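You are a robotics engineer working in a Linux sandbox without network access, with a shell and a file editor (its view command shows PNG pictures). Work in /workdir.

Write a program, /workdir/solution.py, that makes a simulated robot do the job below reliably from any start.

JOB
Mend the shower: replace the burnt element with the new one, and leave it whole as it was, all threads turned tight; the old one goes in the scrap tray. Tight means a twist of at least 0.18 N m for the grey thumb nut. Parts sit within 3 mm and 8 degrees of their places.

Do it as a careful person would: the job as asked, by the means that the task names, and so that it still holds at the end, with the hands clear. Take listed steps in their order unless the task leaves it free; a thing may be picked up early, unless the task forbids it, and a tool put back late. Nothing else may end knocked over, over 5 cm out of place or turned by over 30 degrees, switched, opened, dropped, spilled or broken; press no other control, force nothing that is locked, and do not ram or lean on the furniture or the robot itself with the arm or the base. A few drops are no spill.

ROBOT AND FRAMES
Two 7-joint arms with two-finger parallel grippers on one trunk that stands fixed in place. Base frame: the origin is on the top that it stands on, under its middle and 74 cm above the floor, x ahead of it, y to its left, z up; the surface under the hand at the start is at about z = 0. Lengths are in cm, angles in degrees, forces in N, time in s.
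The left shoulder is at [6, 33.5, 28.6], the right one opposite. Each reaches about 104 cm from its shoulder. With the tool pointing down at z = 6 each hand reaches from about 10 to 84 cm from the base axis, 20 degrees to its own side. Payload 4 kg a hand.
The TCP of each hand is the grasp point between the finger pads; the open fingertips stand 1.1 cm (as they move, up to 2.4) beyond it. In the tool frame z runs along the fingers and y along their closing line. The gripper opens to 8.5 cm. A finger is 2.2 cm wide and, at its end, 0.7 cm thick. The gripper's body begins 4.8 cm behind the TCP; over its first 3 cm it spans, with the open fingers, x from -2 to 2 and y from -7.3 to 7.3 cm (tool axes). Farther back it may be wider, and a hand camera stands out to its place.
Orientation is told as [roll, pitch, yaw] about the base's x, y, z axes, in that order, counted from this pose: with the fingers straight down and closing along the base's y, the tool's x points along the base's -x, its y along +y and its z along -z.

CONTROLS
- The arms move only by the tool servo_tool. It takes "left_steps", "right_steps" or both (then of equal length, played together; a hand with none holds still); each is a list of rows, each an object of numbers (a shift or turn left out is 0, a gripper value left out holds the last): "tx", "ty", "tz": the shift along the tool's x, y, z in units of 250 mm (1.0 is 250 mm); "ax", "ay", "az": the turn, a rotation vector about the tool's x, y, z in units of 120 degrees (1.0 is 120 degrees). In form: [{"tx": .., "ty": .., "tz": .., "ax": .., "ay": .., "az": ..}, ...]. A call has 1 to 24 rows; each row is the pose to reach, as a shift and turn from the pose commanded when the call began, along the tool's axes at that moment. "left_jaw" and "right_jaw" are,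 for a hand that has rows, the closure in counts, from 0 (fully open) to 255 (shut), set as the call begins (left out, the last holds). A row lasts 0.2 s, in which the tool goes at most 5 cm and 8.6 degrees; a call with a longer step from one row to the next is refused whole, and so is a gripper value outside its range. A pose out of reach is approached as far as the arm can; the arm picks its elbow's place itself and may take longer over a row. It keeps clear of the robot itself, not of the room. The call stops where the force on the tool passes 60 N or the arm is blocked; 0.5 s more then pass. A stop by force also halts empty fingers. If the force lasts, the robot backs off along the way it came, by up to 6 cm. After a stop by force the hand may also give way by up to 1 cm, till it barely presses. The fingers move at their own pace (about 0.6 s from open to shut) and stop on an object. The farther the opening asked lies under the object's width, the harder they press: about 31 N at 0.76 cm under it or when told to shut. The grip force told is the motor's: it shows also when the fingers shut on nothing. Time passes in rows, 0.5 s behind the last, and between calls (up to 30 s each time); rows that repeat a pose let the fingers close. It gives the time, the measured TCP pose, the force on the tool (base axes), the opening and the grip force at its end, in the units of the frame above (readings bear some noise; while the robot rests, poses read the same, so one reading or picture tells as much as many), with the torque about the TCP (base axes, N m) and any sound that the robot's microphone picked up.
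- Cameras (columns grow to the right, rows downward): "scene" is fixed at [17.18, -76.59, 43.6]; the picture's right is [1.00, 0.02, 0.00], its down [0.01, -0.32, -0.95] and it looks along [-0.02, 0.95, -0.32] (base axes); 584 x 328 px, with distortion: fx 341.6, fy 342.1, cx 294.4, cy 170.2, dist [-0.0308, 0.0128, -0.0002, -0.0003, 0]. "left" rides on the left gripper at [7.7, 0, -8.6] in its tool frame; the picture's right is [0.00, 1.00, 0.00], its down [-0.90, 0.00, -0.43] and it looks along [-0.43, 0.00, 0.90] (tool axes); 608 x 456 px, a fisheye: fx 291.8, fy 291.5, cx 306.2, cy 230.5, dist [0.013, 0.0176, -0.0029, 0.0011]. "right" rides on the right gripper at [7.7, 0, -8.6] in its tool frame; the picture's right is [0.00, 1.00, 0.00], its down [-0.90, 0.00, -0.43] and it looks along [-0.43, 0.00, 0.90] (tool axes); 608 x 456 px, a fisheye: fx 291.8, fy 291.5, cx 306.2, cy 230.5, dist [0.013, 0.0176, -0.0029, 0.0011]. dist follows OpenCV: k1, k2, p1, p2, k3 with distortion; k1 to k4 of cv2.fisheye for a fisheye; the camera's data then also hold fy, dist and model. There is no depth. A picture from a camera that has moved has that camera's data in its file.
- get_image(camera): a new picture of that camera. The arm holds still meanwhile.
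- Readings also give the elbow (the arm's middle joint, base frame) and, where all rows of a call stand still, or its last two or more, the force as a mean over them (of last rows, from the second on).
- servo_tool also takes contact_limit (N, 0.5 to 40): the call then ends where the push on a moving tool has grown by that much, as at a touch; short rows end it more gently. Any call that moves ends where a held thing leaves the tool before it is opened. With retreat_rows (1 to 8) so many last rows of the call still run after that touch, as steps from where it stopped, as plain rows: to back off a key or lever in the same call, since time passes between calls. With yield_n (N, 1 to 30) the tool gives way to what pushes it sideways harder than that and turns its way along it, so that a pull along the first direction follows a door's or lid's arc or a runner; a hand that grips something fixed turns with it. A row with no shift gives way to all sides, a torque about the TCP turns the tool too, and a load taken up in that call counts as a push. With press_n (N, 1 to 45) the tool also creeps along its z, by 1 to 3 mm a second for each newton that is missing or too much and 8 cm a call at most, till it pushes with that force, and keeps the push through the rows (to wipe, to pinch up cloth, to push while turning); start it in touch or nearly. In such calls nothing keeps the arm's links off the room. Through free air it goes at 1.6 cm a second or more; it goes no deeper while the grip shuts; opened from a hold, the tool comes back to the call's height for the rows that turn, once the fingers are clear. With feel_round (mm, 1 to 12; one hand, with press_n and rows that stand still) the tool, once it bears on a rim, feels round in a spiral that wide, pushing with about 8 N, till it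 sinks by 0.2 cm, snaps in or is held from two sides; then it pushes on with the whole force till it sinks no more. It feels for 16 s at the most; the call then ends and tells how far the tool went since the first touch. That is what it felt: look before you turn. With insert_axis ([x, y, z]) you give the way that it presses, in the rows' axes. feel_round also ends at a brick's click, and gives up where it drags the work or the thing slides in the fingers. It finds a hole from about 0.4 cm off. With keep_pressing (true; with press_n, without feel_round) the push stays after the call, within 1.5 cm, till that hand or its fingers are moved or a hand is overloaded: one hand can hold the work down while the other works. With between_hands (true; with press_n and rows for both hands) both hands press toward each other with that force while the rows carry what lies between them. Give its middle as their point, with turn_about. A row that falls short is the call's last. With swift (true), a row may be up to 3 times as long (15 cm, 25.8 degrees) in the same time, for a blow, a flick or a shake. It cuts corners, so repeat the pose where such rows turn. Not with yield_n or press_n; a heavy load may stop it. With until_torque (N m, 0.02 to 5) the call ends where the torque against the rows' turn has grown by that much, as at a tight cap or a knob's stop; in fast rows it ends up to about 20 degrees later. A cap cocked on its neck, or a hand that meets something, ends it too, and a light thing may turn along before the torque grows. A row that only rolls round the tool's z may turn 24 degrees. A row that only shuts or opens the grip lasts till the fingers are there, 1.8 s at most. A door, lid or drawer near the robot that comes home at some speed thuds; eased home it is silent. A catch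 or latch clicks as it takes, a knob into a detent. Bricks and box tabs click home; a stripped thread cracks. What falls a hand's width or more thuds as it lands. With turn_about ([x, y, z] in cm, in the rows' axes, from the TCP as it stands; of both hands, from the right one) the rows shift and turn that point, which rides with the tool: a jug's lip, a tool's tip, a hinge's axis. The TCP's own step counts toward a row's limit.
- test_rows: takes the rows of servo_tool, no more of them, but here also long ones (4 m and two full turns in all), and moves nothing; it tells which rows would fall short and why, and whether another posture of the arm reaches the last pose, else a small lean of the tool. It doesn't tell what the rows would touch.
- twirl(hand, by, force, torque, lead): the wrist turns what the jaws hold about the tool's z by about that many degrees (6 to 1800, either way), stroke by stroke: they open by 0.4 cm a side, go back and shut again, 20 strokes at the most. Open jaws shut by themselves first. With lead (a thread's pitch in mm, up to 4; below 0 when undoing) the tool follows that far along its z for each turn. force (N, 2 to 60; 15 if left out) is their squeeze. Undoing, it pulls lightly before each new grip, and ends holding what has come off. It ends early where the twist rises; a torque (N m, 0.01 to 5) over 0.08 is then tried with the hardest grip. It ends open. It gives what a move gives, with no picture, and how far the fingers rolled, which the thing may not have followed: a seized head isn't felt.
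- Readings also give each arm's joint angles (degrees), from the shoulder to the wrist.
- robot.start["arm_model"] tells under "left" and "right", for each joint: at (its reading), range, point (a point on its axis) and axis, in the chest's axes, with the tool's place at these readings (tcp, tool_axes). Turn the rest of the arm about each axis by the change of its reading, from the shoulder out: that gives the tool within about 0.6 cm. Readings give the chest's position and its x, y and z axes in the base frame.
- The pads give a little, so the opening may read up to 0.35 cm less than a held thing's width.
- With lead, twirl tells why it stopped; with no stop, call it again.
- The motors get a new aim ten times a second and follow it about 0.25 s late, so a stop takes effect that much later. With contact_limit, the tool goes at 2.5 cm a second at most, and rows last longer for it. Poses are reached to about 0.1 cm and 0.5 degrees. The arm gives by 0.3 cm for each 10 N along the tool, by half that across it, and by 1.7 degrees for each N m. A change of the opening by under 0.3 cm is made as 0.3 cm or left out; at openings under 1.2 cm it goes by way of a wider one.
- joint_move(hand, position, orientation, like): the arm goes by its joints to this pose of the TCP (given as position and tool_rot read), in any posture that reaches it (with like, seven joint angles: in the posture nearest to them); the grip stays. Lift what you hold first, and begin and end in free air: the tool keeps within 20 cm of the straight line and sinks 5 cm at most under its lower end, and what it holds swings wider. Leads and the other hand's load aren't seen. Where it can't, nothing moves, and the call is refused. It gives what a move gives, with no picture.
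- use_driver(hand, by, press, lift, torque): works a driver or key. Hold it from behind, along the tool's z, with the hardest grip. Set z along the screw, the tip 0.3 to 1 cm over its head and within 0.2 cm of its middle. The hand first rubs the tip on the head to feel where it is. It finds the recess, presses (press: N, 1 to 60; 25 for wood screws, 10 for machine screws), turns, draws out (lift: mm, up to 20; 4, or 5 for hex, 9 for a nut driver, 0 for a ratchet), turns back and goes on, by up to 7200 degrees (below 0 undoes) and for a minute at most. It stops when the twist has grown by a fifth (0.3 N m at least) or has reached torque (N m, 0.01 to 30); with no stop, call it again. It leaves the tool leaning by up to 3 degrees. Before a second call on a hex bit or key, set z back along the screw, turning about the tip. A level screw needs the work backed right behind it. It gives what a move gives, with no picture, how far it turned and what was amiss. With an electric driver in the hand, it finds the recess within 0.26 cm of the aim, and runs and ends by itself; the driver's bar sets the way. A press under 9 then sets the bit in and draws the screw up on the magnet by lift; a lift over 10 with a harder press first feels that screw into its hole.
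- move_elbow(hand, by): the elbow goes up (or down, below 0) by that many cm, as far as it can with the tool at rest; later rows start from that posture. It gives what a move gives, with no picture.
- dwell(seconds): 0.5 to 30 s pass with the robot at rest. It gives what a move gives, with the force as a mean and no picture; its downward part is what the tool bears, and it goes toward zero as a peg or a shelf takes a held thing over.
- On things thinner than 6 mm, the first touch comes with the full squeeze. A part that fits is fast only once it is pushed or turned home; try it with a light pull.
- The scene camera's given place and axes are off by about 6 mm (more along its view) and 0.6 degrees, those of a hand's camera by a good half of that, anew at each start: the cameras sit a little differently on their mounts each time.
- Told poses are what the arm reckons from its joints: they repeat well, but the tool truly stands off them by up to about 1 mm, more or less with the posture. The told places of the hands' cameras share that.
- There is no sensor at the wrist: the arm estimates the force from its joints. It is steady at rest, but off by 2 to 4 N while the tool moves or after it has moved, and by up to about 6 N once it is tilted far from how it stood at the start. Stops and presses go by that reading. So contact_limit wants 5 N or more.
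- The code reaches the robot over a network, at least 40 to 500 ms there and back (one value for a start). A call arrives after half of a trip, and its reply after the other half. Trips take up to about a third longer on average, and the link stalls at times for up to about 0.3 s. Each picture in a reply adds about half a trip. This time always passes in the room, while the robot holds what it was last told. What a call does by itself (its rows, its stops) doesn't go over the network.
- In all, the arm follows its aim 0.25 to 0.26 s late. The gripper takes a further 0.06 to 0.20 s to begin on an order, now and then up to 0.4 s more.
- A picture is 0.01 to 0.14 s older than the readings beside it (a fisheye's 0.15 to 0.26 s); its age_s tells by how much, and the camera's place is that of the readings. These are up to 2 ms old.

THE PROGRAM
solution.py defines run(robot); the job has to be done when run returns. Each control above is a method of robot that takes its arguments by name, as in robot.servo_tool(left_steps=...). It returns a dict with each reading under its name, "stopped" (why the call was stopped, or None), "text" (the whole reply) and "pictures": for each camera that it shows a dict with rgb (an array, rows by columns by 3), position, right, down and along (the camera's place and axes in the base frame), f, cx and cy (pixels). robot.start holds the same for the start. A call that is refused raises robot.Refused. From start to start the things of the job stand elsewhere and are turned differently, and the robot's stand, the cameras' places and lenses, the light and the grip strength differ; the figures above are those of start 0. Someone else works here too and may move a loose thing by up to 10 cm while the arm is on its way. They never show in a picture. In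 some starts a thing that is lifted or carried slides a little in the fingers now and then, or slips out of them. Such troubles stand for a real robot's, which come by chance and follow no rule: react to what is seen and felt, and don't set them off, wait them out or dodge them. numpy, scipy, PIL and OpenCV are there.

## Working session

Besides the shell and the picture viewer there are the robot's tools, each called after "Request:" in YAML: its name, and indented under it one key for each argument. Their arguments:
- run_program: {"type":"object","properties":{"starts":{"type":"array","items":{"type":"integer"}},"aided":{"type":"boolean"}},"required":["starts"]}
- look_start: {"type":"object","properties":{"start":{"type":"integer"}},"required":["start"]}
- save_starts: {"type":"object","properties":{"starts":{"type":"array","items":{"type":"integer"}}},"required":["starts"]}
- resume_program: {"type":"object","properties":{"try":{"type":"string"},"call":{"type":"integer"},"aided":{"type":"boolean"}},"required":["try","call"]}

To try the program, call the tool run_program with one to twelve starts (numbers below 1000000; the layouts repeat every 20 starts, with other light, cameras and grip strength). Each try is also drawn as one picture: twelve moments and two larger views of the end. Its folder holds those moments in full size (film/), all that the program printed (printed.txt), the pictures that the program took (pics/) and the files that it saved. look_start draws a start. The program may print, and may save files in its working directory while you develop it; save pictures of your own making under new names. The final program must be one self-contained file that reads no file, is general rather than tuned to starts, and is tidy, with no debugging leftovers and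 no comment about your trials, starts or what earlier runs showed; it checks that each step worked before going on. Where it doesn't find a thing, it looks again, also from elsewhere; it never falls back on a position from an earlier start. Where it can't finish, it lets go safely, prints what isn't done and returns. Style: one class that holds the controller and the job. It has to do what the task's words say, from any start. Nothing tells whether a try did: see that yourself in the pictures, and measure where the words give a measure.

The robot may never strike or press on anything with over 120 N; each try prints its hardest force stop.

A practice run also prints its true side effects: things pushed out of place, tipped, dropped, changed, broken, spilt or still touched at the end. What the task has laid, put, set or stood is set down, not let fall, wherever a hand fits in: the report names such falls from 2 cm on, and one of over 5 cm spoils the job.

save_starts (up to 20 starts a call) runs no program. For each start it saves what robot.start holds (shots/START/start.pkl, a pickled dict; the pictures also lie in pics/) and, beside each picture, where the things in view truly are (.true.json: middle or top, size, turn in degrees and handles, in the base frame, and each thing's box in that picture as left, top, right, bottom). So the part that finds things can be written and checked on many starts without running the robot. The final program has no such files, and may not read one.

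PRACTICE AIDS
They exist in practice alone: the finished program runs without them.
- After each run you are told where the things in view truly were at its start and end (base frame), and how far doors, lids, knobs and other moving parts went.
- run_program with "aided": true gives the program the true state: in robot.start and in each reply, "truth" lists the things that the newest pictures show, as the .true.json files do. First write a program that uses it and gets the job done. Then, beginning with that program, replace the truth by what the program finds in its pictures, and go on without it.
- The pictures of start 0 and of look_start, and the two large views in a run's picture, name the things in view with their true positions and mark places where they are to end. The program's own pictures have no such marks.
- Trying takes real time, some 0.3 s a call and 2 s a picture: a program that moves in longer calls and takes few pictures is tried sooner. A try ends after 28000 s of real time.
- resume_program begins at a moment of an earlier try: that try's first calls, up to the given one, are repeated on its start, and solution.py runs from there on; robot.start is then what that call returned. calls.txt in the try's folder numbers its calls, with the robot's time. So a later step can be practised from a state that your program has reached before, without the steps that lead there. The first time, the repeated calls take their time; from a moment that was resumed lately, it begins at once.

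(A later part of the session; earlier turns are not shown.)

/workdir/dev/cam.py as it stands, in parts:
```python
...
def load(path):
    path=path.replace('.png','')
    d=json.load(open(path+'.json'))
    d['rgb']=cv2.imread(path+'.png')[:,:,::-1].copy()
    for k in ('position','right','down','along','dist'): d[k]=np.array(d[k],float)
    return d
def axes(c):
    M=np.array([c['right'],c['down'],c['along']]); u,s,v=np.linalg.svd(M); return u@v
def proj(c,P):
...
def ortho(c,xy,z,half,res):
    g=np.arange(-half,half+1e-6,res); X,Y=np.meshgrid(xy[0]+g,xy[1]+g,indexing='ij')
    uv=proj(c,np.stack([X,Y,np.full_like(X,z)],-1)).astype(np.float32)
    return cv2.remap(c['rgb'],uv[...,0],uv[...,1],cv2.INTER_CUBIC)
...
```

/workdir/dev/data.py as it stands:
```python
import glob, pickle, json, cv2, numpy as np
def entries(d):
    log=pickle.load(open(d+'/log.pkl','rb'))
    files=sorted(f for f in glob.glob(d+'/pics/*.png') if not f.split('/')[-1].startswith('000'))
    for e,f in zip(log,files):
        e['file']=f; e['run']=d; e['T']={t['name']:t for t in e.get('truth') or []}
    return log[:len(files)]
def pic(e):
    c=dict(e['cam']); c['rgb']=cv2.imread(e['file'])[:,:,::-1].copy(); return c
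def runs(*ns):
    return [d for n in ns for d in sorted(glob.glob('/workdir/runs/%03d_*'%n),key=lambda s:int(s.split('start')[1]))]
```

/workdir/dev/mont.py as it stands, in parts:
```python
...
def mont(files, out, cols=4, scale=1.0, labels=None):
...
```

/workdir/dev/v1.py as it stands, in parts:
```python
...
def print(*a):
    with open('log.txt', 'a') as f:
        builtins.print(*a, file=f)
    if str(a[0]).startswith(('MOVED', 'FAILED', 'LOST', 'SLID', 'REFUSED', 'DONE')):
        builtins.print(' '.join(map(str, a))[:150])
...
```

View /workdir/pics/m1.png

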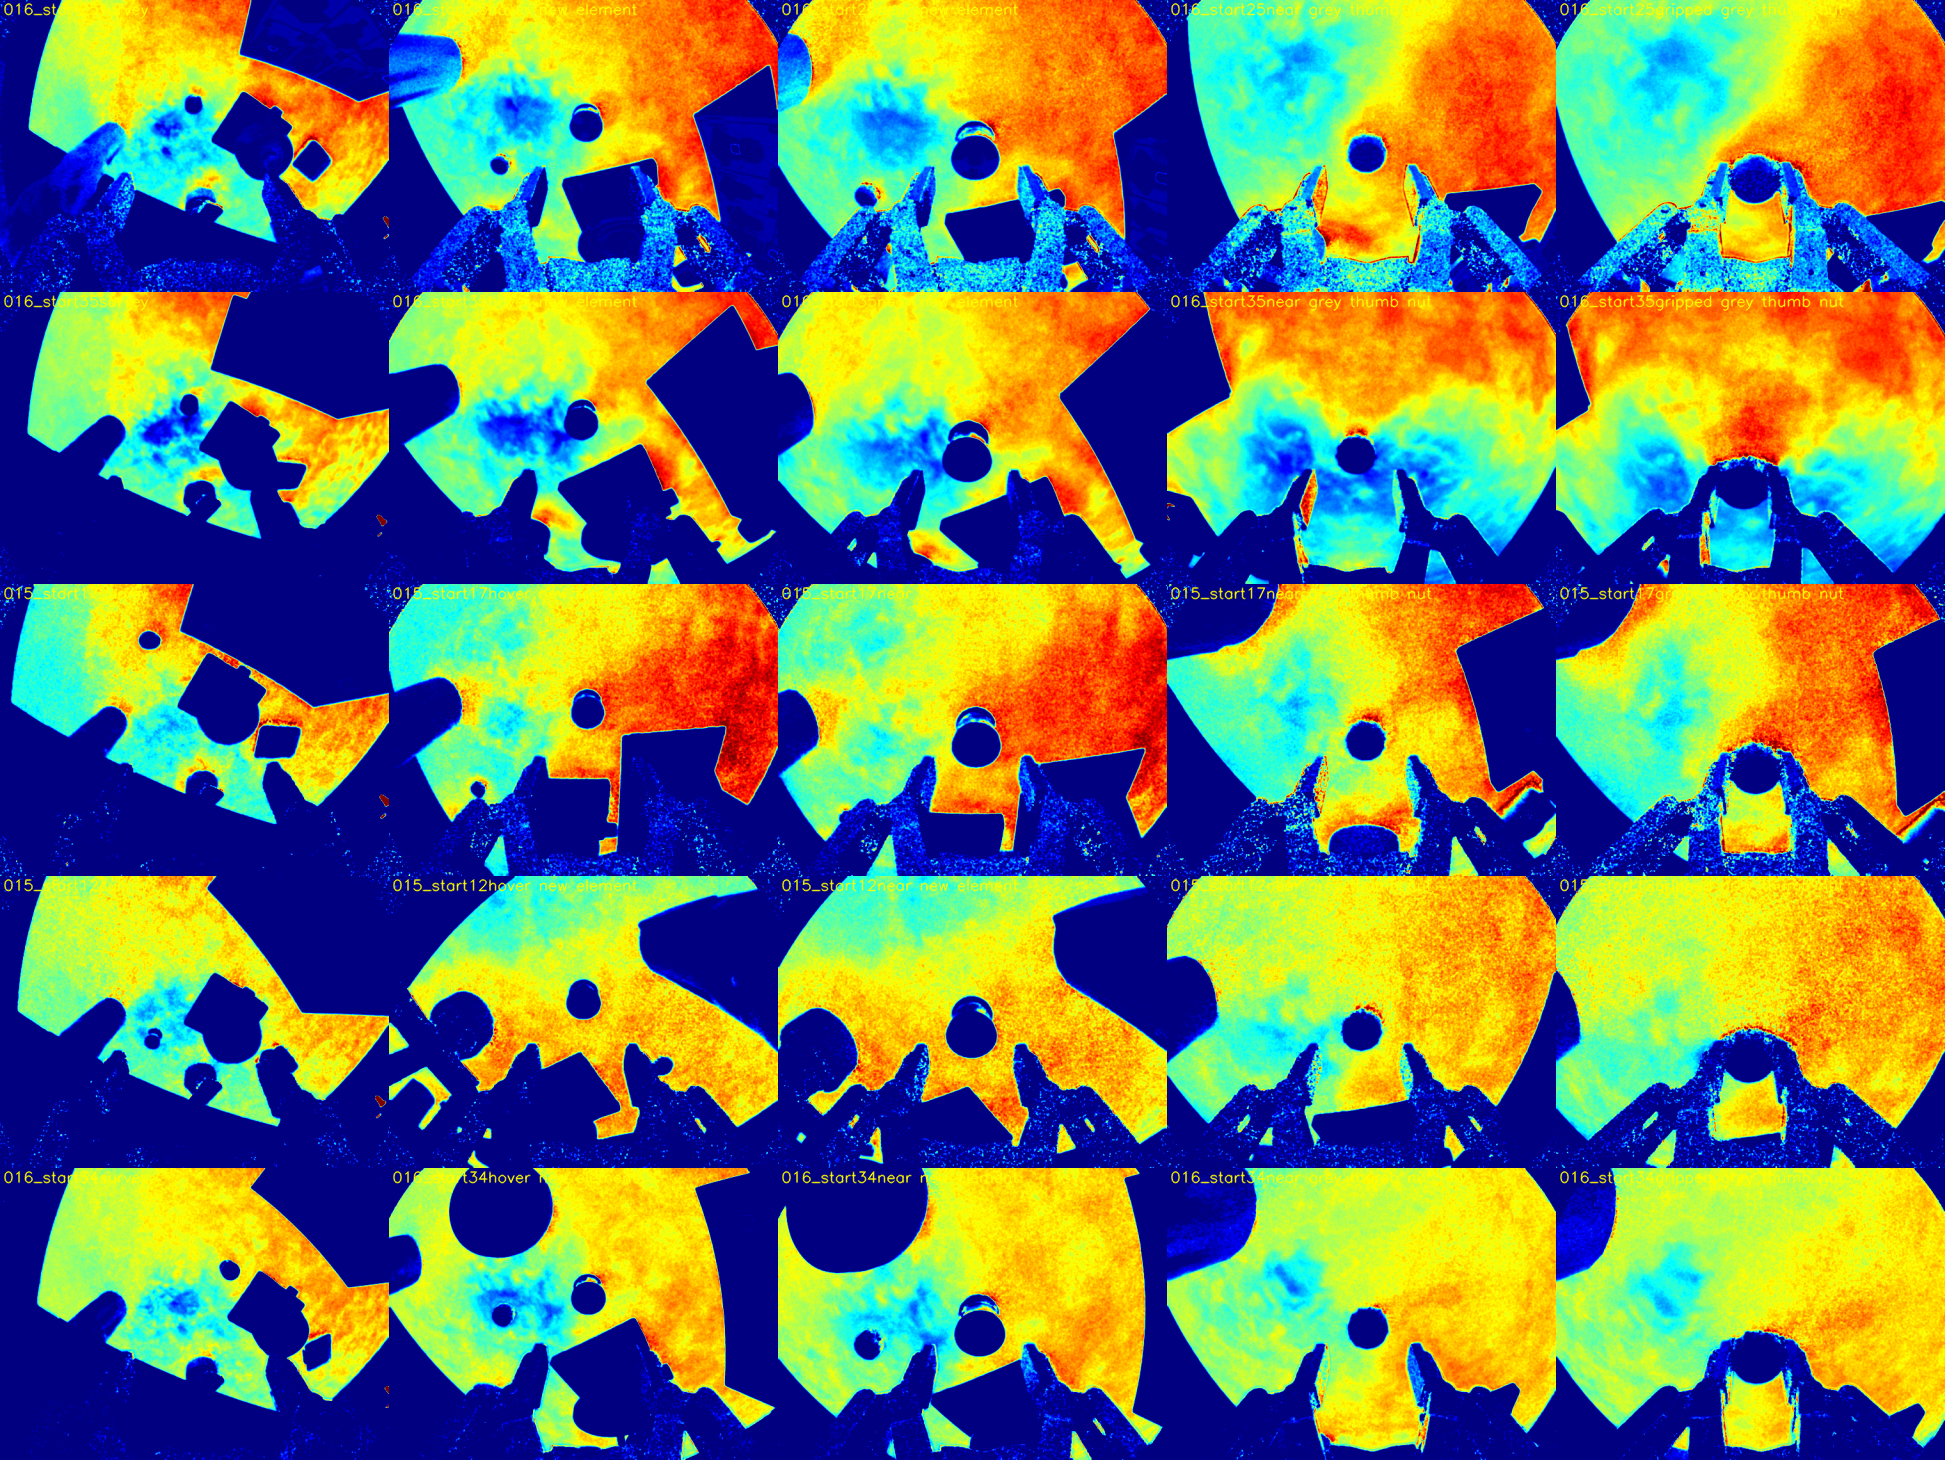

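```bash
cd /workdir && cat > /tmp/a.py <<'E'
import sys; sys.path.insert(0,'dev')
from data import *; from cam import *; from mont import mont
ims=[];L=[]
for d in ['016_start26','016_start35','016_start25']:
    E=entries('/workdir/runs/'+d)
    for e in E[3:11]:
        c=pic(e); xy=e['T']['shower rose']['centre']
        ims.append(ortho(c,xy,14.2,7,0.04)[:,:,::-1].copy()); L.append(d+' %.0f'%e['T']['shower rose']['yaw'])
mont(ims,'pics/m1.png',8,0.68,L)
print(E[3]['cam'],E[3]['state'])
E
python /tmp/a.py
```

```text
{'position': array([23.82,  0.24, 34.66]), 'right': array([ 0.037,  0.999, -0.004]), 'down': array([ 0.903, -0.031,  0.429]), 'along': array([ 0.429, -0.02 , -0.903]), 'f': 291.8, 'cx': 306.2, 'cy': 230.5, 'fy': 291.5, 'dist': array([ 0.013,  0.018, -0.003,  0.001]), 'model': 'fisheye', 'age_s': 0.217} {'clock': 23.1, 'right_position': [31.47, -0.13, 26.09], 'right_tool_rot': [-0.2, 0.1, -2.0], 'right_ft_force': [-0.5, 1.2, 0.8], 'right_wrist_torque': [-0.22, -0.09, -0.09], 'right_finger_gap': 8.52, 'right_finger_force': 0.0, 'right_joint angles': [23.6, 22.1, -40.0, 93.5, 14.9, 70.1, 111.3], 'right_elbow': [20.4, -27.39, 67.7], "right joints allow a turn about the tool's z of": [310.0, -110.0]}
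```

View /workdir/pics/m1.png

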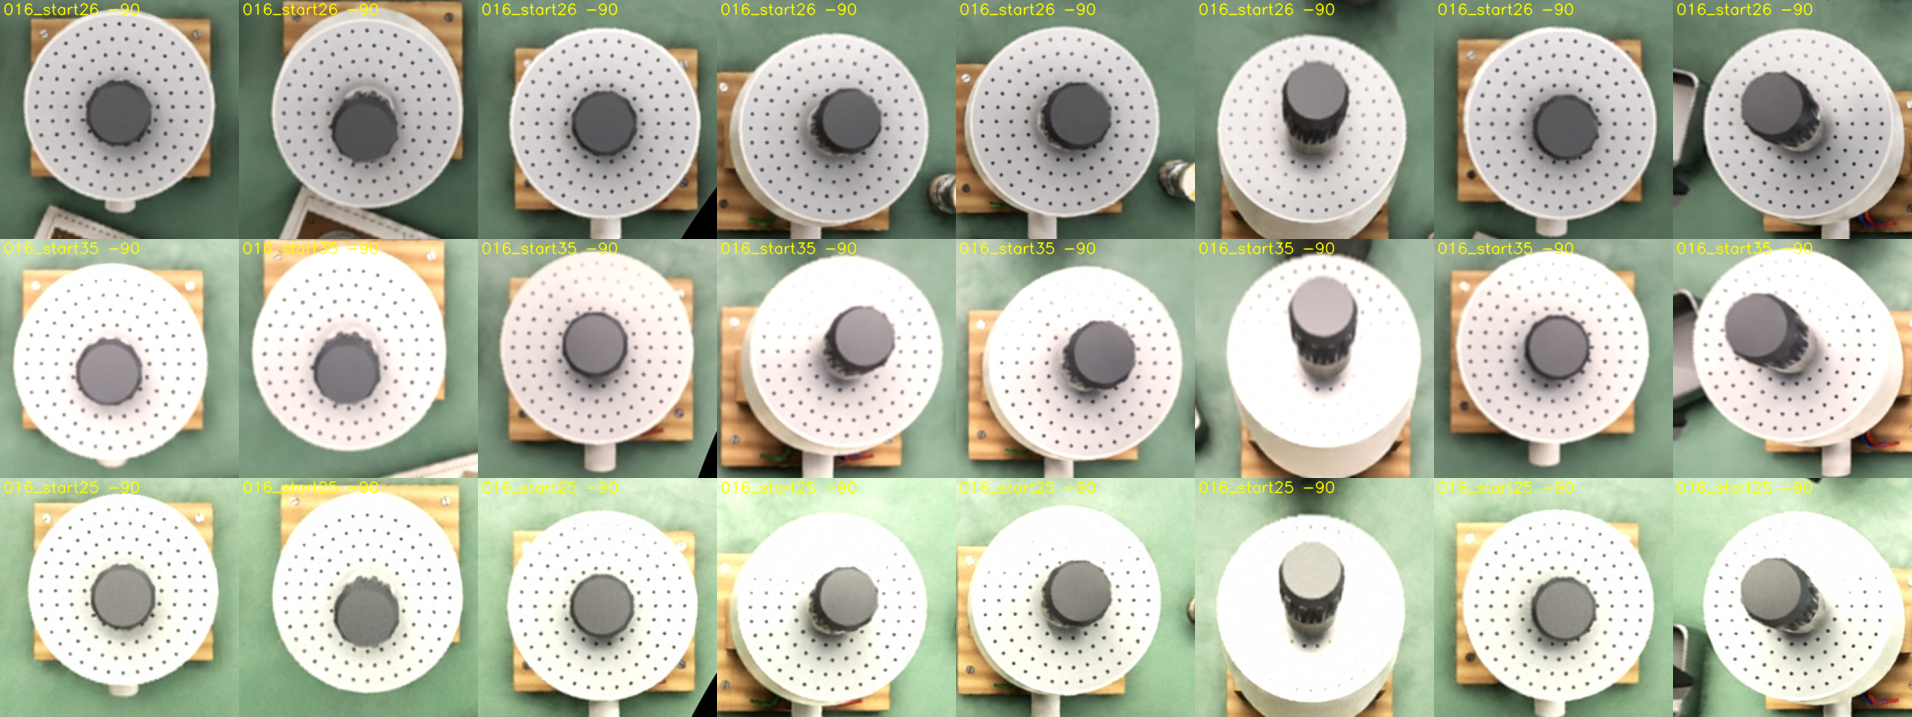

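```bash
cd /workdir && cat > dev/calib0.py <<'E'
import sys; sys.path.insert(0,'dev')
from data import *; from cam import *
from scipy.optimize import least_squares
from scipy.spatial.transform import Rotation as Rot
from scipy import ndimage
def dots(rgb):
    g=rgb.astype(np.float32).mean(2)
    dog=cv2.GaussianBlur(g,(0,0),3.0)-cv2.GaussianBlur(g,(0,0),1.2)
    bg=cv2.morphologyEx(g,cv2.MORPH_CLOSE,np.ones((9,9),np.uint8))
    v,u=np.nonzero((dog==cv2.dilate(dog,np.ones((5,5),np.uint8)))&(dog>4)&(cv2.erode(bg,np.ones((7,7),np.uint8))>0.75*bg)&(bg>110))
    k=(u>0)&(v>0)&(u<g.shape[1]-1)&(v<g.shape[0]-1); u,v=u[k],v[k]
    du=(dog[v,u+1]-dog[v,u-1])/(2*(2*dog[v,u]-dog[v,u+1]-dog[v,u-1])+1e-6)
    dv=(dog[v+1,u]-dog[v-1,u])/(2*(2*dog[v,u]-dog[v+1,u]-dog[v-1,u])+1e-6)
    return np.stack([u+du,v+dv],1)
if __name__=='__main__':
  E=entries('/workdir/runs/016_start26')
  for e in E[3:11]:
    c=pic(e); xy=np.array(e['T']['shower rose']['centre'][:2])
    P=onz(c,dots(c['rgb']),14.2)[:,:2]-xy; P=P[np.hypot(*P.T)<6.2]
    best=None
    for dx in np.arange(-1,1,0.03):
        for dy in np.arange(-1,1,0.03):
            r=np.hypot(*(P-[dx,dy]).T); h=np.histogram(r,np.arange(0,7,0.08))[0]; s=(h**2).sum()
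            if best is None or s>best[0]: best=(s,dx,dy,r)
    r=np.sort(best[3]); groups=np.split(r,np.nonzero(np.diff(r)>0.2)[0]+1)
    print(len(P),np.round(best[1:3],2),[(len(g),round(np.median(g),2)) for g in groups])
E
python dev/calib0.py
```

```text
107 [-0.73 -0.01] [(11, np.float64(2.28)), (24, np.float64(3.15)), (30, np.float64(4.01)), (36, np.float64(4.88)), (6, np.float64(5.75))]
119 [-0.34  0.5 ] [(8, np.float64(1.79)), (11, np.float64(2.28)), (21, np.float64(3.15)), (30, np.float64(4.01)), (36, np.float64(4.88)), (13, np.float64(5.8))]
125 [0.26 0.44] [(16, np.float64(2.29)), (24, np.float64(3.15)), (30, np.float64(4.01)), (36, np.float64(4.88)), (19, np.float64(5.79))]
141 [ 0.53 -0.13] [(5, np.float64(1.77)), (10, np.float64(2.28)), (2, np.float64(2.67)), (22, np.float64(3.15)), (30, np.float64(4.01)), (36, np.float64(4.87)), (34, np.float64(5.74)), (2, np.float64(6.08))]
137 [ 0.14 -0.64] [(5, np.float64(1.78)), (11, np.float64(2.27)), (24, np.float64(3.15)), (30, np.float64(4.01)), (36, np.float64(4.88)), (31, np.float64(5.73))]
140 [ 0.59 -0.13] [(1, np.float64(1.68)), (12, np.float64(2.25)), (2, np.float64(2.76)), (19, np.float64(3.1)), (3, np.float64(3.54)), (31, np.float64(3.97)), (36, np.float64(4.83)), (1, np.float64(5.18)), (35, np.float64(5.7))]
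128 [0.26 0.44] [(13, np.float64(2.28)), (24, np.float64(3.17)), (30, np.float64(4.04)), (36, np.float64(4.91)), (24, np.float64(5.83)), (1, np.float64(6.61))]
167 [0.26 0.38] [(8, np.float64(1.72)), (11, np.float64(2.28)), (19, np.float64(3.15)), (5, np.float64(3.52)), (30, np.float64(4.02)), (36, np.float64(4.89)), (13, np.float64(5.3)), (44, np.float64(5.73)), (1, np.float64(6.2))]
```

```bash
cd /workdir && cat > dev/calib1.py <<'E'
import sys; sys.path.insert(0,'dev')
from data import *; from cam import *
from scipy.optimize import least_squares
from scipy.spatial.transform import Rotation as Rot
RINGS=np.array([2.28,3.15,4.01,4.88]); COUNT=np.array([18,24,30,36])
def dots(rgb):
    g=rgb.astype(np.float32).mean(2)
    d=cv2.GaussianBlur(g,(0,0),3.0)-cv2.GaussianBlur(g,(0,0),1.2)
    peak=(d==cv2.dilate(d,np.ones((5,5),np.uint8)))&(d>4)
    v,u=np.nonzero(peak[1:-1,1:-1]); v,u=v+1,u+1
    uu=2*d[v,u]-d[v,u+1]-d[v,u-1]; vv=2*d[v,u]-d[v+1,u]-d[v-1,u]; uv=(d[v+1,u+1]+d[v-1,u-1]-d[v+1,u-1]-d[v-1,u+1])/4
    k=(uu*vv-uv**2>0.2*(uu+vv)**2)&(cv2.blur(g,(9,9))[v,u]>100)
    u,v,uu,vv=u[k],v[k],uu[k],vv[k]
    return np.stack([u+(d[v,u+1]-d[v,u-1])/(2*uu),v+(d[v+1,u]-d[v-1,u])/(2*vv)],1)
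def fixed(c,x):
    c=dict(c); A=axes(c); c['position']=c['position']+x[3:6]@A; A=Rot.from_rotvec(np.radians(x[:3])).as_matrix().T@A
    c['right'],c['down'],c['along']=A
    if len(x)>6: c['f']=c['f']*(1+x[6]/100); c['fy']=c['fy']*(1+x[6]/100)
    if len(x)>7: c['cx']=c['cx']+x[7]; c['cy']=c['cy']+x[8]
    return c
def calibrate(E,xy,ncam=6,freez=False,use=range(8),tang=True):
    V=[]
    for e in [E[3+i] for i in use]:
        c=pic(e); uv=dots(c['rgb']); P=onz(c,uv,14.2)[:,:2]; k=np.hypot(*(P-xy).T)<6.5; uv,P=uv[k],P[k]
        g=np.arange(-1.5,1.5,0.05); C=xy+np.stack(np.meshgrid(g,g),-1).reshape(-1,2)
        off=abs(np.linalg.norm(P-C[:,None],axis=2)[...,None]-RINGS)
        b=np.exp(-(off.min(2)/0.08)**2).sum(1).argmax()
        k=off[b].min(1)<0.17; ring=off[b].argmin(1)[k]
        if k.sum()>20: V.append((c,uv[k],ring))
    def res(x,rep=False):
        out=[];A=[];N=[]
        for c,uv,ring in V:
            P=onz(fixed(c,x[3:]),uv,14.2+x[2]*freez)[:,:2]-x[:2]
            out.append(np.hypot(*P.T)-RINGS[ring]); A.append(np.arctan2(P[:,1],P[:,0])); N.append(ring)
        if rep: return out,np.concatenate(A),np.concatenate(N)
        out=np.concatenate(out)
        if tang:
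            A,N=np.concatenate(A),np.concatenate(N); z=np.exp(1j*A*COUNT[N]); m=np.array([z[N==k].sum() for k in range(4)])
            out=np.concatenate([out,np.angle(z/m[N])/COUNT[N]*RINGS[N]])
        return np.concatenate([out,0.02*x[2:]])
    r=least_squares(res,np.r_[xy,0,np.zeros(ncam)],loss='soft_l1',f_scale=0.04)
    return r.x,np.sqrt(np.mean(r.fun**2)),[len(v[1]) for v in V],res(r.x,True)
if __name__=='__main__':
  for d in runs(16):
    E=entries(d); xy=np.array(E[3]['T']['shower rose']['centre'][:2])
    for ncam,fz in ((6,0),(6,1),(9,1)):
        x,rms,n,(o,A,N)=calibrate(E,xy,ncam,fz)
        print(d.split('/')[-1].ljust(12),'rod err',(x[:2]-xy).round(2),'dz %.2f'%x[2],'cam',x[3:].round(2),'rms %.3f'%rms,n if ncam==9 else '')
    o=np.concatenate(o); print('    ring off',[round(np.median(o[N==k]),3) for k in range(4)],[round(np.degrees(np.angle(np.exp(1j*A[N==k]*COUNT[k]).sum()))/COUNT[k],2) for k in range(4)])
E
time python dev/calib1.py
```

```text
016_start2   rod err [-0.01  0.05] dz -0.00 cam [-0.08  0.29  0.18 -0.03  0.13 -0.25] rms 0.014 
016_start2   rod err [-0.01  0.05] dz -0.02 cam [-0.09  0.3   0.18 -0.03  0.11 -0.23] rms 0.014 
016_start2   rod err [-0.01  0.05] dz -0.02 cam [ 0.33  0.45  0.2  -0.03  0.08 -0.1  -0.59  0.77 -2.53] rms 0.014 [103, 90, 106, 97, 101, 92, 103, 91]
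    ring off [np.float64(-0.002), np.float64(-0.007), np.float64(-0.003), np.float64(-0.007)] [np.float64(9.83), np.float64(-0.19), np.float64(5.8), np.float64(-0.2)]
016_start8   rod err [ 0.08 -0.04] dz -0.00 cam [-0.17 -0.15  0.14  0.27  0.1   0.52] rms 0.013 
016_start8   rod err [ 0.08 -0.04] dz -0.07 cam [-0.18 -0.13  0.12  0.26  0.07  0.59] rms 0.012 
016_start8   rod err [ 0.08 -0.04] dz -0.07 cam [-0.05 -0.2   0.11  0.26  0.06  0.59 -0.02 -0.4  -0.71] rms 0.012 [92, 91, 106, 99, 77, 93, 93, 67]
    ring off [np.float64(-0.003), np.float64(-0.006), np.float64(-0.002), np.float64(-0.006)] [np.float64(-10.0), np.float64(0.01), np.float64(-5.98), np.float64(0.02)]
016_start16  rod err [0.1  0.03] dz 0.00 cam [-0.14  0.12  0.01  0.26  0.2  -0.14] rms 0.015 
016_start16  rod err [0.1  0.03] dz -0.03 cam [-0.17  0.12  0.    0.25  0.17 -0.11] rms 0.015 
016_start16  rod err [0.1  0.03] dz -0.03 cam [-0.26  0.17  0.01  0.26  0.19 -0.17  0.28  0.29  0.64] rms 0.015 [105, 102, 108, 102, 101, 84, 108, 96]
    ring off [np.float64(-0.006), np.float64(-0.007), np.float64(-0.002), np.float64(-0.006)] [np.float64(9.89), np.float64(-0.09), np.float64(5.91), np.float64(-0.09)]
016_start20  rod err [ 0.04 -0.04] dz 0.00 cam [-0.22 -0.15 -0.12  0.13  0.12  0.24] rms 0.021 
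016_start20  rod err [ 0.04 -0.04] dz -0.02 cam [-0.23 -0.15 -0.12  0.12  0.11  0.26] rms 0.021 
016_start20  rod err [ 0.04 -0.03] dz -0.01 cam [-1.02 -0.85 -0.23  0.1   0.12  0.27 -0.17 -3.89  4.07] rms 0.020 [104, 102, 108, 102, 102, 92, 108, 94]
    ring off [np.float64(-0.005), np.float64(-0.008), np.float64(-0.001), np.float64(-0.006)] [np.float64(-9.88), np.float64(0.09), np.float64(-5.89), np.float64(0.1)]
016_start25  rod err [0.1  0.01] dz 0.00 cam [ 0.1  -0.33 -0.03 -0.08  0.51  0.11] rms 0.014 
016_start25  rod err [0.1  0.01] dz 0.02 cam [ 0.12 -0.33 -0.03 -0.08  0.52  0.09] rms 0.014 
016_start25  rod err [0.1  0.01] dz 0.02 cam [ 0.19 -0.45 -0.05 -0.08  0.51  0.14 -0.2  -0.68 -0.53] rms 0.014 [104, 101, 106, 73, 81, 107, 76]
    ring off [np.float64(-0.003), np.float64(-0.009), np.float64(-0.004), np.float64(-0.007)] [np.float64(9.95), np.float64(-0.02), np.float64(5.98), np.float64(-0.02)]
016_start26  rod err [-0.1  -0.07] dz 0.00 cam [-0.41  0.14  0.03 -0.05  0.41  0.25] rms 0.015 
016_start26  rod err [-0.1  -0.07] dz 0.04 cam [-0.39  0.13  0.03 -0.05  0.44  0.22] rms 0.015 
016_start26  rod err [-0.1  -0.07] dz 0.04 cam [ 0.27 -0.36 -0.02 -0.06  0.39  0.42 -0.93 -2.71 -4.01] rms 0.014 [103, 102, 108, 102, 101, 92, 107, 97]
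    ring off [np.float64(-0.003), np.float64(-0.005), np.float64(-0.001), np.float64(-0.004)] [np.float64(9.98), np.float64(-0.03), np.float64(5.97), np.float64(-0.04)]
016_start29  rod err [-0.01  0.16] dz 0.00 cam [-0.74 -0.43  0.11 -0.42 -0.23  0.29] rms 0.019 
016_start29  rod err [-0.01  0.16] dz -0.01 cam [-0.74 -0.43  0.11 -0.42 -0.24  0.3 ] rms 0.019 
016_start29  rod err [-0.01  0.16] dz -0.00 cam [-1.56 -0.39  0.11 -0.42 -0.21  0.21  0.35  0.16  4.55] rms 0.018 [105, 101, 108, 101, 101, 93, 104, 95]
    ring off [np.float64(-0.005), np.float64(-0.007), np.float64(-0.001), np.float64(-0.008)] [np.float64(9.78), np.float64(-0.21), np.float64(5.77), np.float64(-0.22)]
016_start30  rod err [0.03 0.06] dz -0.00 cam [-0.16 -0.22  0.02  0.23 -0.07  0.26] rms 0.012 
016_start30  rod err [0.03 0.06] dz -0.03 cam [-0.17 -0.21  0.01  0.23 -0.08  0.28] rms 0.012 
016_start30  rod err [0.03 0.06] dz -0.03 cam [-0.18  0.3   0.08  0.24 -0.08  0.27  0.05  2.84  0.05] rms 0.012 [105, 103, 108, 101, 101, 91, 108, 95]
    ring off [np.float64(-0.002), np.float64(-0.006), np.float64(-0.0), np.float64(-0.004)] [np.float64(-9.71), np.float64(0.26), np.float64(-5.73), np.float64(0.28)]
016_start34  rod err [ 0.08 -0.03] dz -0.00 cam [-0.23 -0.4   0.06 -0.2  -0.27  0.62] rms 0.018 
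016_start34  rod err [ 0.08 -0.03] dz 0.04 cam [-0.19 -0.41  0.07 -0.2  -0.24  0.58] rms 0.017 
016_start34  rod err [ 0.08 -0.03] dz 0.04 cam [-0.35 -0.66  0.02 -0.2  -0.29  0.83 -1.3  -1.32 -0.03] rms 0.017 [67, 66, 70, 68, 56, 59, 70, 51]
    ring off [np.float64(-0.005), np.float64(-0.011), np.float64(-0.004), np.float64(-0.008)] [np.float64(9.87), np.float64(-0.16), np.float64(5.84), np.float64(-0.16)]
016_start35  rod err [-0.02 -0.  ] dz 0.00 cam [-0.27 -0.44 -0.28  0.74 -0.45  0.1 ] rms 0.016 
016_start35  rod err [-0.    0.07] dz 0.39 cam [ 1.    4.41 -2.31 -0.96  0.21 -0.09] rms 0.221 
016_start35  rod err [-0.02  0.  ] dz 0.01 cam [-0.16 -0.09 -0.25  0.74 -0.49  0.32 -1.12  1.76 -1.12] rms 0.016 [103, 102, 108, 77, 93, 38, 103, 86]
    ring off [np.float64(-0.002), np.float64(-0.008), np.float64(-0.002), np.float64(-0.005)] [np.float64(-9.95), np.float64(0.02), np.float64(-5.98), np.float64(0.01)]
016_start39  rod err [0.12 0.01] dz -0.00 cam [-0.62 -0.28 -0.02 -0.07 -0.32 -0.17] rms 0.015 
016_start39  rod err [0.12 0.01] dz 0.10 cam [-0.59 -0.31  0.   -0.06 -0.26 -0.26] rms 0.013 
016_start39  rod err [0.12 0.01] dz 0.10 cam [-0.6  -0.3   0.   -0.06 -0.26 -0.27  0.08  0.02  0.09] rms 0.013 [103, 103, 108, 101, 102, 92, 108, 95]
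    ring off [np.float64(-0.003), np.float64(-0.007), np.float64(-0.001), np.float64(-0.006)] [np.float64(9.85), np.float64(-0.17), np.float64(5.83), np.float64(-0.17)]
016_start41  rod err [-0.12 -0.04] dz 0.00 cam [-0.32  0.17 -0.07  0.36  0.19 -0.11] rms 0.017 
016_start41  rod err [-0.12 -0.04] dz -0.00 cam [-0.33  0.17 -0.07  0.35  0.19 -0.1 ] rms 0.017 
016_start41  rod err [-0.12 -0.04] dz -0.00 cam [-0.07  0.44 -0.03  0.36  0.15  0.07 -0.83  1.43 -1.81] rms 0.016 [103, 102, 108, 101, 101, 81, 106, 95]
    ring off [np.float64(-0.006), np.float64(-0.011), np.float64(-0.007), np.float64(-0.012)] [np.float64(-9.87), np.float64(0.12), np.float64(-5.88), np.float64(0.11)]
real	0m19.874s
user	0m27.836s
sys	0m0.528s
```

```bash
cd /workdir && cat > dev/mkcal.py <<'E'
import sys; sys.path.insert(0,'dev')
from calib1 import *
import pickle
C={}
for d in runs(16):
    E=entries(d); xy=np.array(E[3]['T']['shower rose']['centre'][:2])
    x=calibrate(E,xy,6,0,tang=False)[0]; x2=calibrate(E,xy,6,0,use=(0,2,4,5,7),tang=False)[0]; x3=calibrate(E,xy,6,0)[0]
    print(d[-8:],(x-x3).round(2),(x2-x3).round(2))
    C[d]=x
pickle.dump(C,open('dev/cal16.pkl','wb'))
E
python dev/mkcal.py; cat > /tmp/a.py <<'E'
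import sys; sys.path.insert(0,'dev')
from calib1 import *; from mont import mont
C=pickle.load(open('dev/cal16.pkl','rb'))
ims=[];L=[]
for name,h in (('grey thumb nut',1.9),('new element',4.4),('blue heating chamber',6.2),('shower rose',6.3)):
  for tag in ('near','gripped'):
    for d in runs(16)[3:]:
        e=[e for e in entries(d) if e['tag']==tag+' '+name]
        if not e: ims.append(np.zeros((200,200,3),np.uint8)); L.append(''); continue
        e=e[-1]; c=fixed(pic(e),C[d][3:]); xy=e['T'][name]['centre']
        ims.append(ortho(c,xy,h,2.6,0.025)[:,:,::-1].copy()); L.append(d[-2:])
mont(ims,'pics/m1.png',9,1.0,L)
E
python /tmp/a.py
```

```text
6_start2 [-0.    0.   -0.    0.    0.    0.01 -0.    0.   -0.01] [ 0.   -0.    0.   -0.   -0.13 -0.01  0.04 -0.   -0.  ]
6_start8 [-0.    0.    0.    0.04  0.    0.   -0.    0.02 -0.01] [ 0.   -0.    0.   -0.05  0.08 -0.04 -0.02 -0.01 -0.01]
_start16 [ 0.    0.   -0.   -0.    0.   -0.   -0.   -0.   -0.01] [ 0.   -0.   -0.   -0.13 -0.06 -0.1   0.03 -0.04 -0.01]
_start20 [ 0.    0.   -0.   -0.   -0.01  0.01  0.    0.   -0.01] [-0.    0.   -0.   -0.11 -0.09  0.15  0.01 -0.03 -0.01]
_start25 [ 0.    0.    0.    0.01  0.01  0.02 -0.01  0.   -0.01] [-0.   -0.01 -0.   -0.   -0.1   0.04  0.03  0.   -0.01]
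_start26 [-0.    0.   -0.    0.06 -0.02 -0.    0.01  0.02 -0.  ] [-0.    0.   -0.    0.13  0.1   0.13 -0.04  0.04  0.01]
_start29 [ 0.    0.    0.   -0.03  0.   -0.    0.   -0.01 -0.01] [-0.   -0.    0.   -0.08 -0.18  0.07  0.06 -0.02 -0.02]
_start30 [ 0.    0.    0.   -0.01 -0.   -0.01  0.   -0.   -0.01] [ 0.   -0.    0.   -0.11  0.24 -0.19 -0.06 -0.04 -0.01]
_start34 [ 0.    0.   -0.   -0.05  0.06  0.01 -0.02 -0.01 -0.03] [-0.01 -0.   -0.    0.02  0.    0.05 -0.    0.01 -0.02]
_start35 [ 0.   -0.   -0.    0.01  0.02  0.01 -0.01  0.   -0.01] [ 0.   -0.01 -0.    0.02  0.18 -0.2  -0.04  0.    0.  ]
_start39 [ 0.    0.   -0.   -0.01 -0.02  0.    0.01 -0.01 -0.01] [-0.   -0.01 -0.    0.05  0.31 -0.1  -0.1   0.02 -0.02]
_start41 [ 0.    0.   -0.    0.03  0.01 -0.   -0.    0.01 -0.01] [-0.   -0.01 -0.    0.04  0.48 -0.27 -0.14  0.01 -0.01]
```

View /workdir/pics/m1.png

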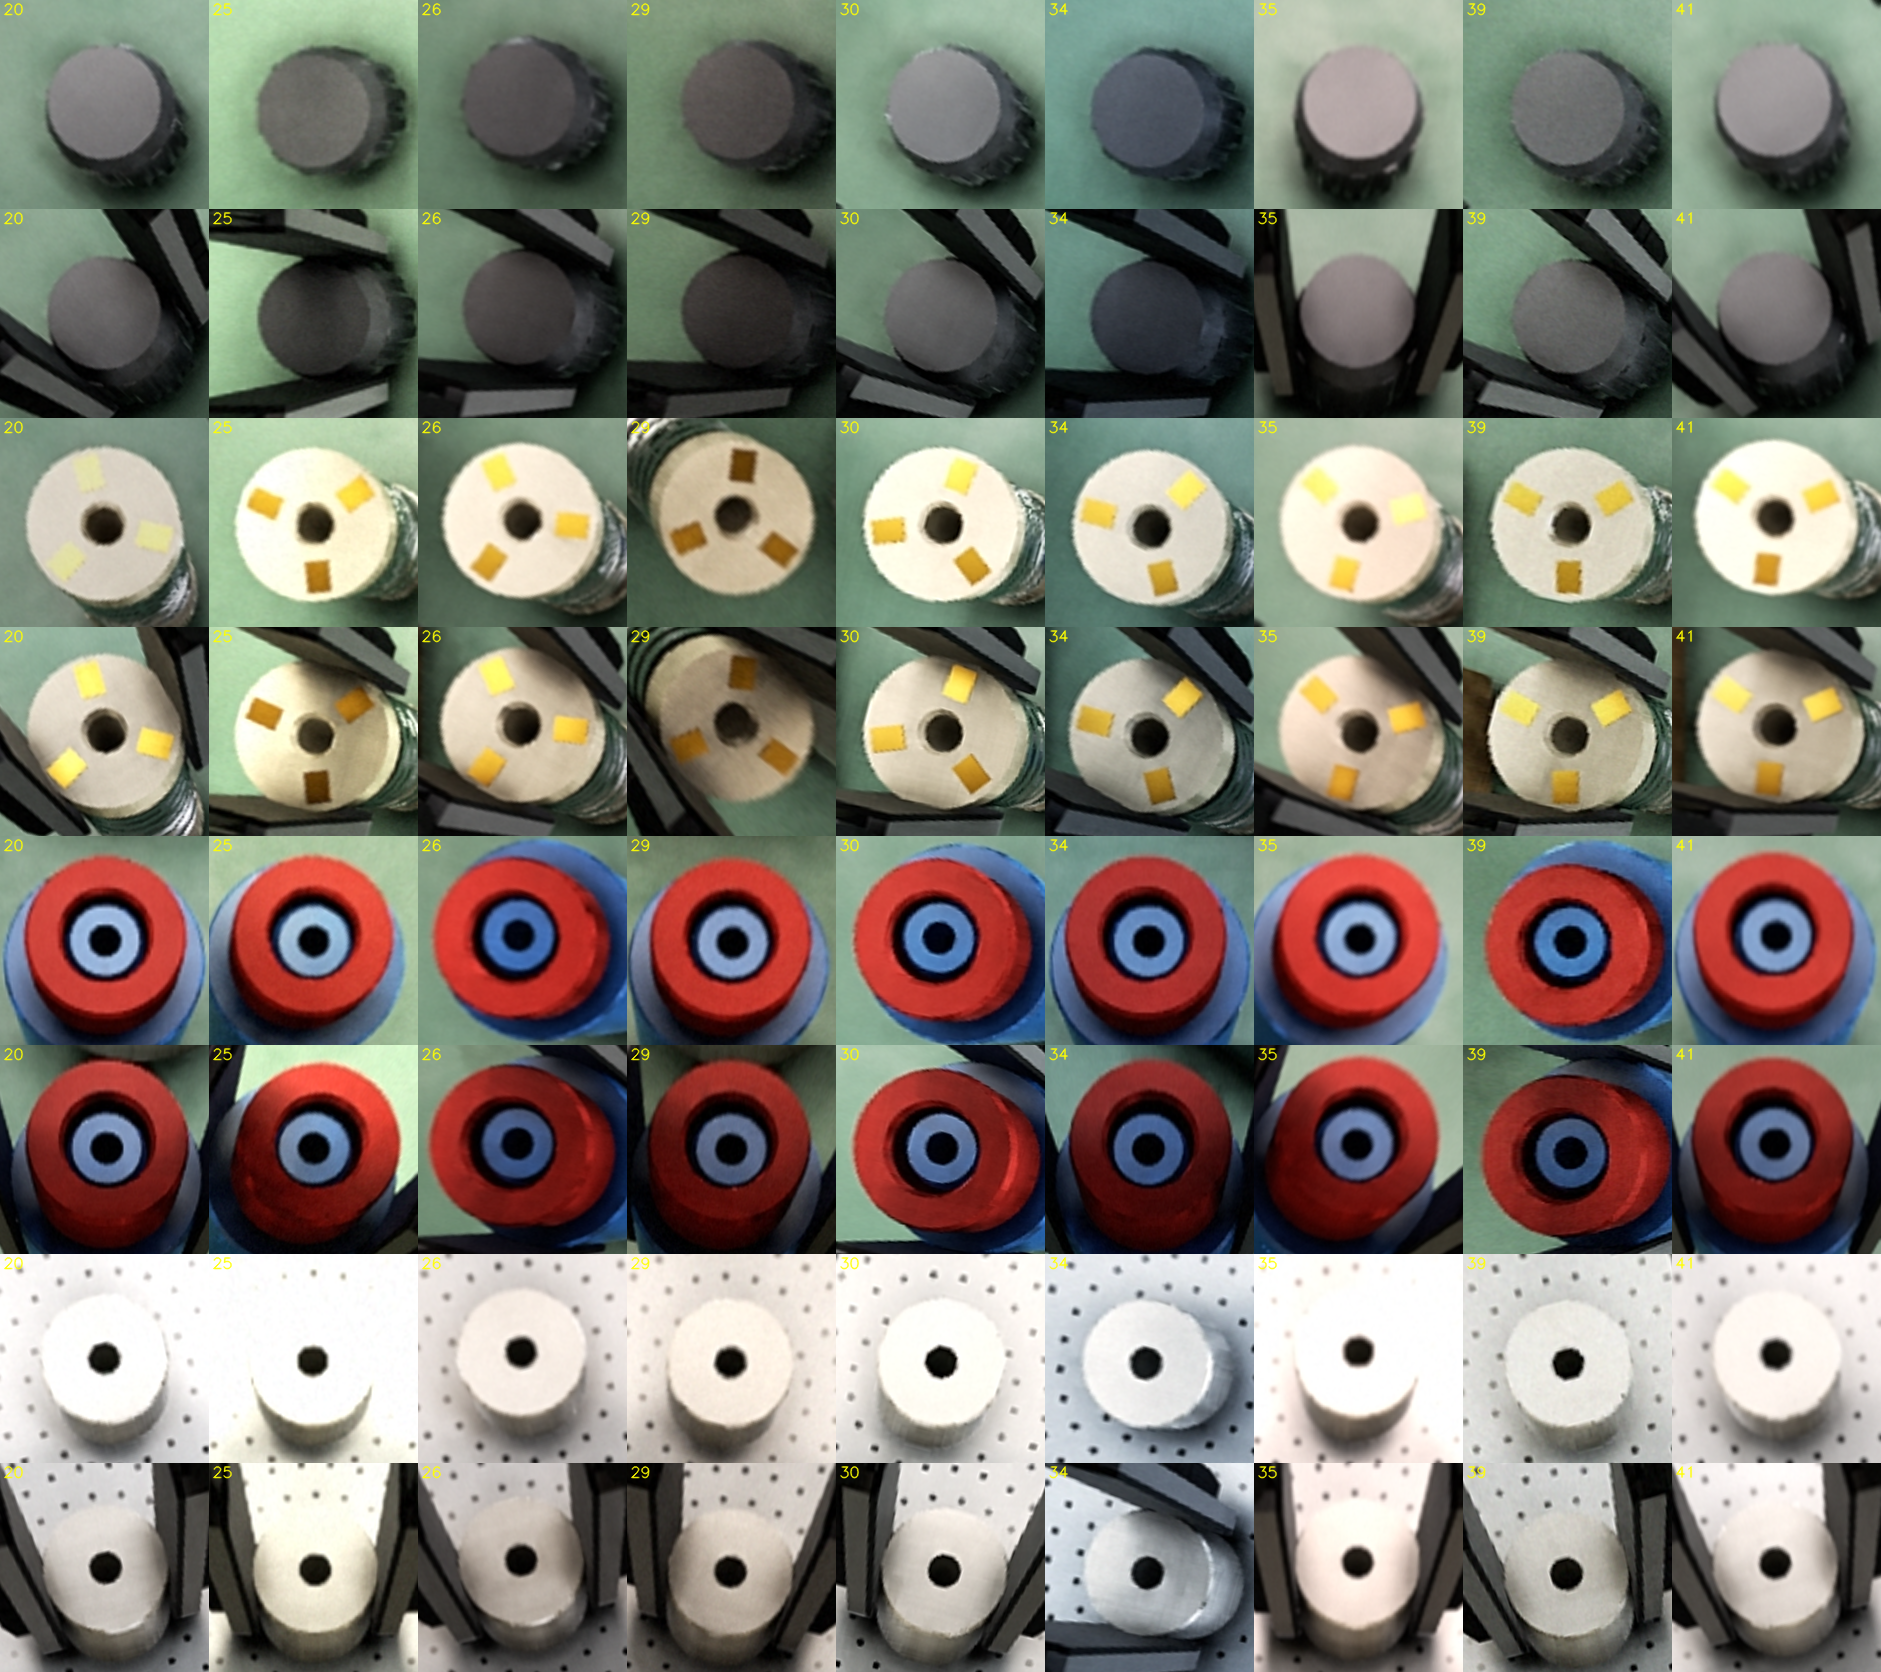

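```bash
cd /workdir && cat > /tmp/a.py <<'E'
import sys; sys.path.insert(0,'dev')
from calib1 import *; from mont import mont
from scipy.ndimage import map_coordinates
C=pickle.load(open('dev/cal16.pkl','rb'))
def sample(c,P):
    uv=proj(c,P); return np.stack([map_coordinates(c['img'][...,k],[uv[...,1],uv[...,0]],order=1,mode='nearest') for k in range(3)],-1)
A=np.arange(48)*2*np.pi/48; D=np.stack([np.cos(A),np.sin(A),0*A],1)
def score(c,Cn,radii,w=0.05):
    s=0
    for r in radii:
        d=np.linalg.norm(sample(c,Cn[:,None]+(r+w)*D)-sample(c,Cn[:,None]+(r-w)*D),axis=-1)
        s=s+np.sqrt(d).mean(1)/len(radii)
    return s
def fit(c,p,radii,freez):
    p=np.array(p,float); ray_=(p-c['position']); ray_/=ray_[2]
    for half,step,w in ((0.6,0.06,0.08),(0.08,0.02,0.05),(0.02,0.005,0.05)):
        g=np.arange(-half,half+1e-6,step); 
        O=np.stack(np.meshgrid(g,g,[0]),-1).reshape(-1,3)
        if freez and half<0.5: O=(O[:,None]+(np.arange(-5,6)*step*5)[:,None]*ray_).reshape(-1,3)
        s=score(c,p+O,radii,w); p=p+O[s.argmax()]
    return p,s.max()
for name,h,radii in (('grey thumb nut',1.9,[1.4]),('new element',4.4,[1.9,0.52]),('blue heating chamber',6.2,[0.9,0.42]),('shower rose',6.3,[0.42,1.55])):
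  for tag in ('hover','near','gripped'):
    R=[];Z=[];prof=[]
    for d in runs(16):
        E=entries(d); e=[e for e in E if e['tag']==tag+' '+name]
        if not e: continue
        e=e[-1]; c=fixed(pic(e),C[d][3:]); c['img']=np.sqrt(c['rgb'].astype(np.float32)); xy=np.array(e['T'][name]['centre'][:2])
        p,s=fit(c,[*xy,h],radii,0); q,_=fit(c,[*xy,h],radii,1)
        tp=np.array(e['state']['right_position']); Rt=Rot.from_euler('xyz',e['state']['right_tool_rot'],degrees=True).as_matrix()@np.diag([-1,1,-1])
        rod=C[d][:2]-E[3]['T']['shower rose']['centre'][:2]
        R.append([*(p[:2]-xy),s,*(Rt.T@(p-tp))[:2]]); Z.append(q[2]-h)
        rr=np.arange(0.2,2.4,0.02); prof.append([score(c,p[None],[r],0.03)[0] for r in rr])
    R=np.array(R); prof=np.mean(prof,0); pk=[(round(rr[i],2),round(prof[i],2)) for i in range(1,len(rr)-1) if prof[i]>prof[i-1] and prof[i]>prof[i+1] and prof[i]>0.6*prof.max()]
    print(name,tag,'err',abs(R[:,:2]).max(0).round(2),'score',R[:,2].min().round(2),'freez',np.round(Z,2),'peaks',[(float(a),float(b)) for a,b in pk])
    if tag=='gripped': print('     in hand y',R[:,4].round(2),'x',R[:,3].round(2))
E
time python /tmp/a.py
```

```text
grey thumb nut hover err [0.17 0.2 ] score 1.46 freez [ 0.25  0.05  0.   -0.03  0.1   0.05  0.08  0.15  0.15  0.1   0.12] peaks [(1.4, 1.3300000429153442), (1.6, 0.8299999833106995)]
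grey thumb nut near err [0.17 0.16] score 1.28 freez [0.2  0.02 0.08 0.2  0.1  0.12 0.05 0.15 0.2  0.1  0.1 ] peaks [(1.4, 1.2999999523162842)]
grey thumb nut gripped err [0.14 0.16] score 1.67 freez [0.23 0.1  0.15 0.05 0.15 0.05 0.02 0.1  0.23 0.15 0.2 ] peaks [(1.42, 1.600000023841858)]
     in hand y [-0.05  0.09  0.01  0.09 -0.1  -0.04  0.11  0.1  -0.    0.08  0.04] x [ 0.08 -0.08 -0.03  0.   -0.13  0.15  0.16 -0.02 -0.08  0.08 -0.17]
new element hover err [0.16 0.12] score 1.65 freez [0.53 0.25 0.38 0.17 0.47 0.47 0.38 0.4  0.38 0.62 0.53 0.47] peaks [(0.44, 2.1700000762939453), (1.94, 1.75)]
new element near err [0.14 0.12] score 1.94 freez [0.17 0.17 0.23 0.12 0.12 0.2  0.17 0.15 0.15 0.15 0.12 0.23] peaks [(0.46, 2.0899999141693115), (1.92, 1.7300000190734863)]
new element gripped err [0.18 0.13] score 1.82 freez [ 0.07  0.17  0.12  0.1   0.05  0.17  0.05  0.07 -0.3   0.17  0.12  0.12] peaks [(0.52, 1.8600000143051147), (1.92, 1.4800000190734863), (2.24, 1.190000057220459)]
     in hand y [ 0.01  0.05  0.1  -0.02  0.06 -0.1   0.09  0.08  0.13 -0.05  0.1  -0.09] x [-0.09 -0.13  0.17 -0.02  0.02 -0.19 -0.15  0.09  0.12 -0.06 -0.06 -0.15]
blue heating chamber hover err [0.13 0.09] score 2.29 freez [ 0.   -0.5  -0.38 -0.27 -0.2  -0.2  -0.58 -0.45 -0.03 -0.58 -0.15] peaks [(0.34, 2.3499999046325684), (0.9, 2.190000057220459), (1.08, 1.7100000381469727), (2.0, 1.4299999475479126)]
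blue heating chamber near err [0.13 0.11] score 2.77 freez [-0.07 -0.33 -0.23 -0.33 -0.12 -0.12 -0.35 -0.3  -0.1  -0.33 -0.22] peaks [(0.38, 2.7899999618530273), (0.9, 2.619999885559082), (1.02, 1.909999966621399)]
blue heating chamber gripped err [0.15 0.14] score 2.85 freez [-0.05 -0.23 -0.17 -0.23 -0.17 -0.15 -0.25 -0.17 -0.12 -0.23 -0.15] peaks [(0.38, 2.859999895095825), (0.88, 2.7200000286102295)]
     in hand y [-0.09  0.08 -0.03 -0.04 -0.11  0.04  0.14  0.03  0.05  0.05  0.06] x [-0.02 -0.1  -0.05 -0.07 -0.17  0.02 -0.07 -0.03 -0.13  0.04 -0.21]
shower rose hover err [0.15 0.09] score 1.65 freez [0.45 0.43 0.27 0.33 0.27 0.27 0.28 0.5  0.27 0.3  0.58] peaks [(0.34, 2.450000047683716)]
shower rose near err [0.15 0.09] score 1.77 freez [-0.03  0.1   0.07 -0.17  0.17  0.    0.05  0.27  0.1  -0.03  0.1 ] peaks [(0.36, 2.9100000858306885)]
shower rose gripped err [0.17 0.09] score 2.22 freez [ 0.1   0.03  0.    0.   -0.03  0.03  0.03  0.03  0.05 -0.05  0.03] peaks [(0.38, 3.0899999141693115)]
     in hand y [-0.05 -0.02 -0.03 -0.01 -0.02  0.01 -0.01  0.13 -0.    0.09  0.04] x [-0.05 -0.01 -0.01  0.   -0.16  0.14  0.11 -0.06 -0.17  0.14 -0.07]
real	0m12.879s
user	0m12.388s
sys	0m0.327s
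```

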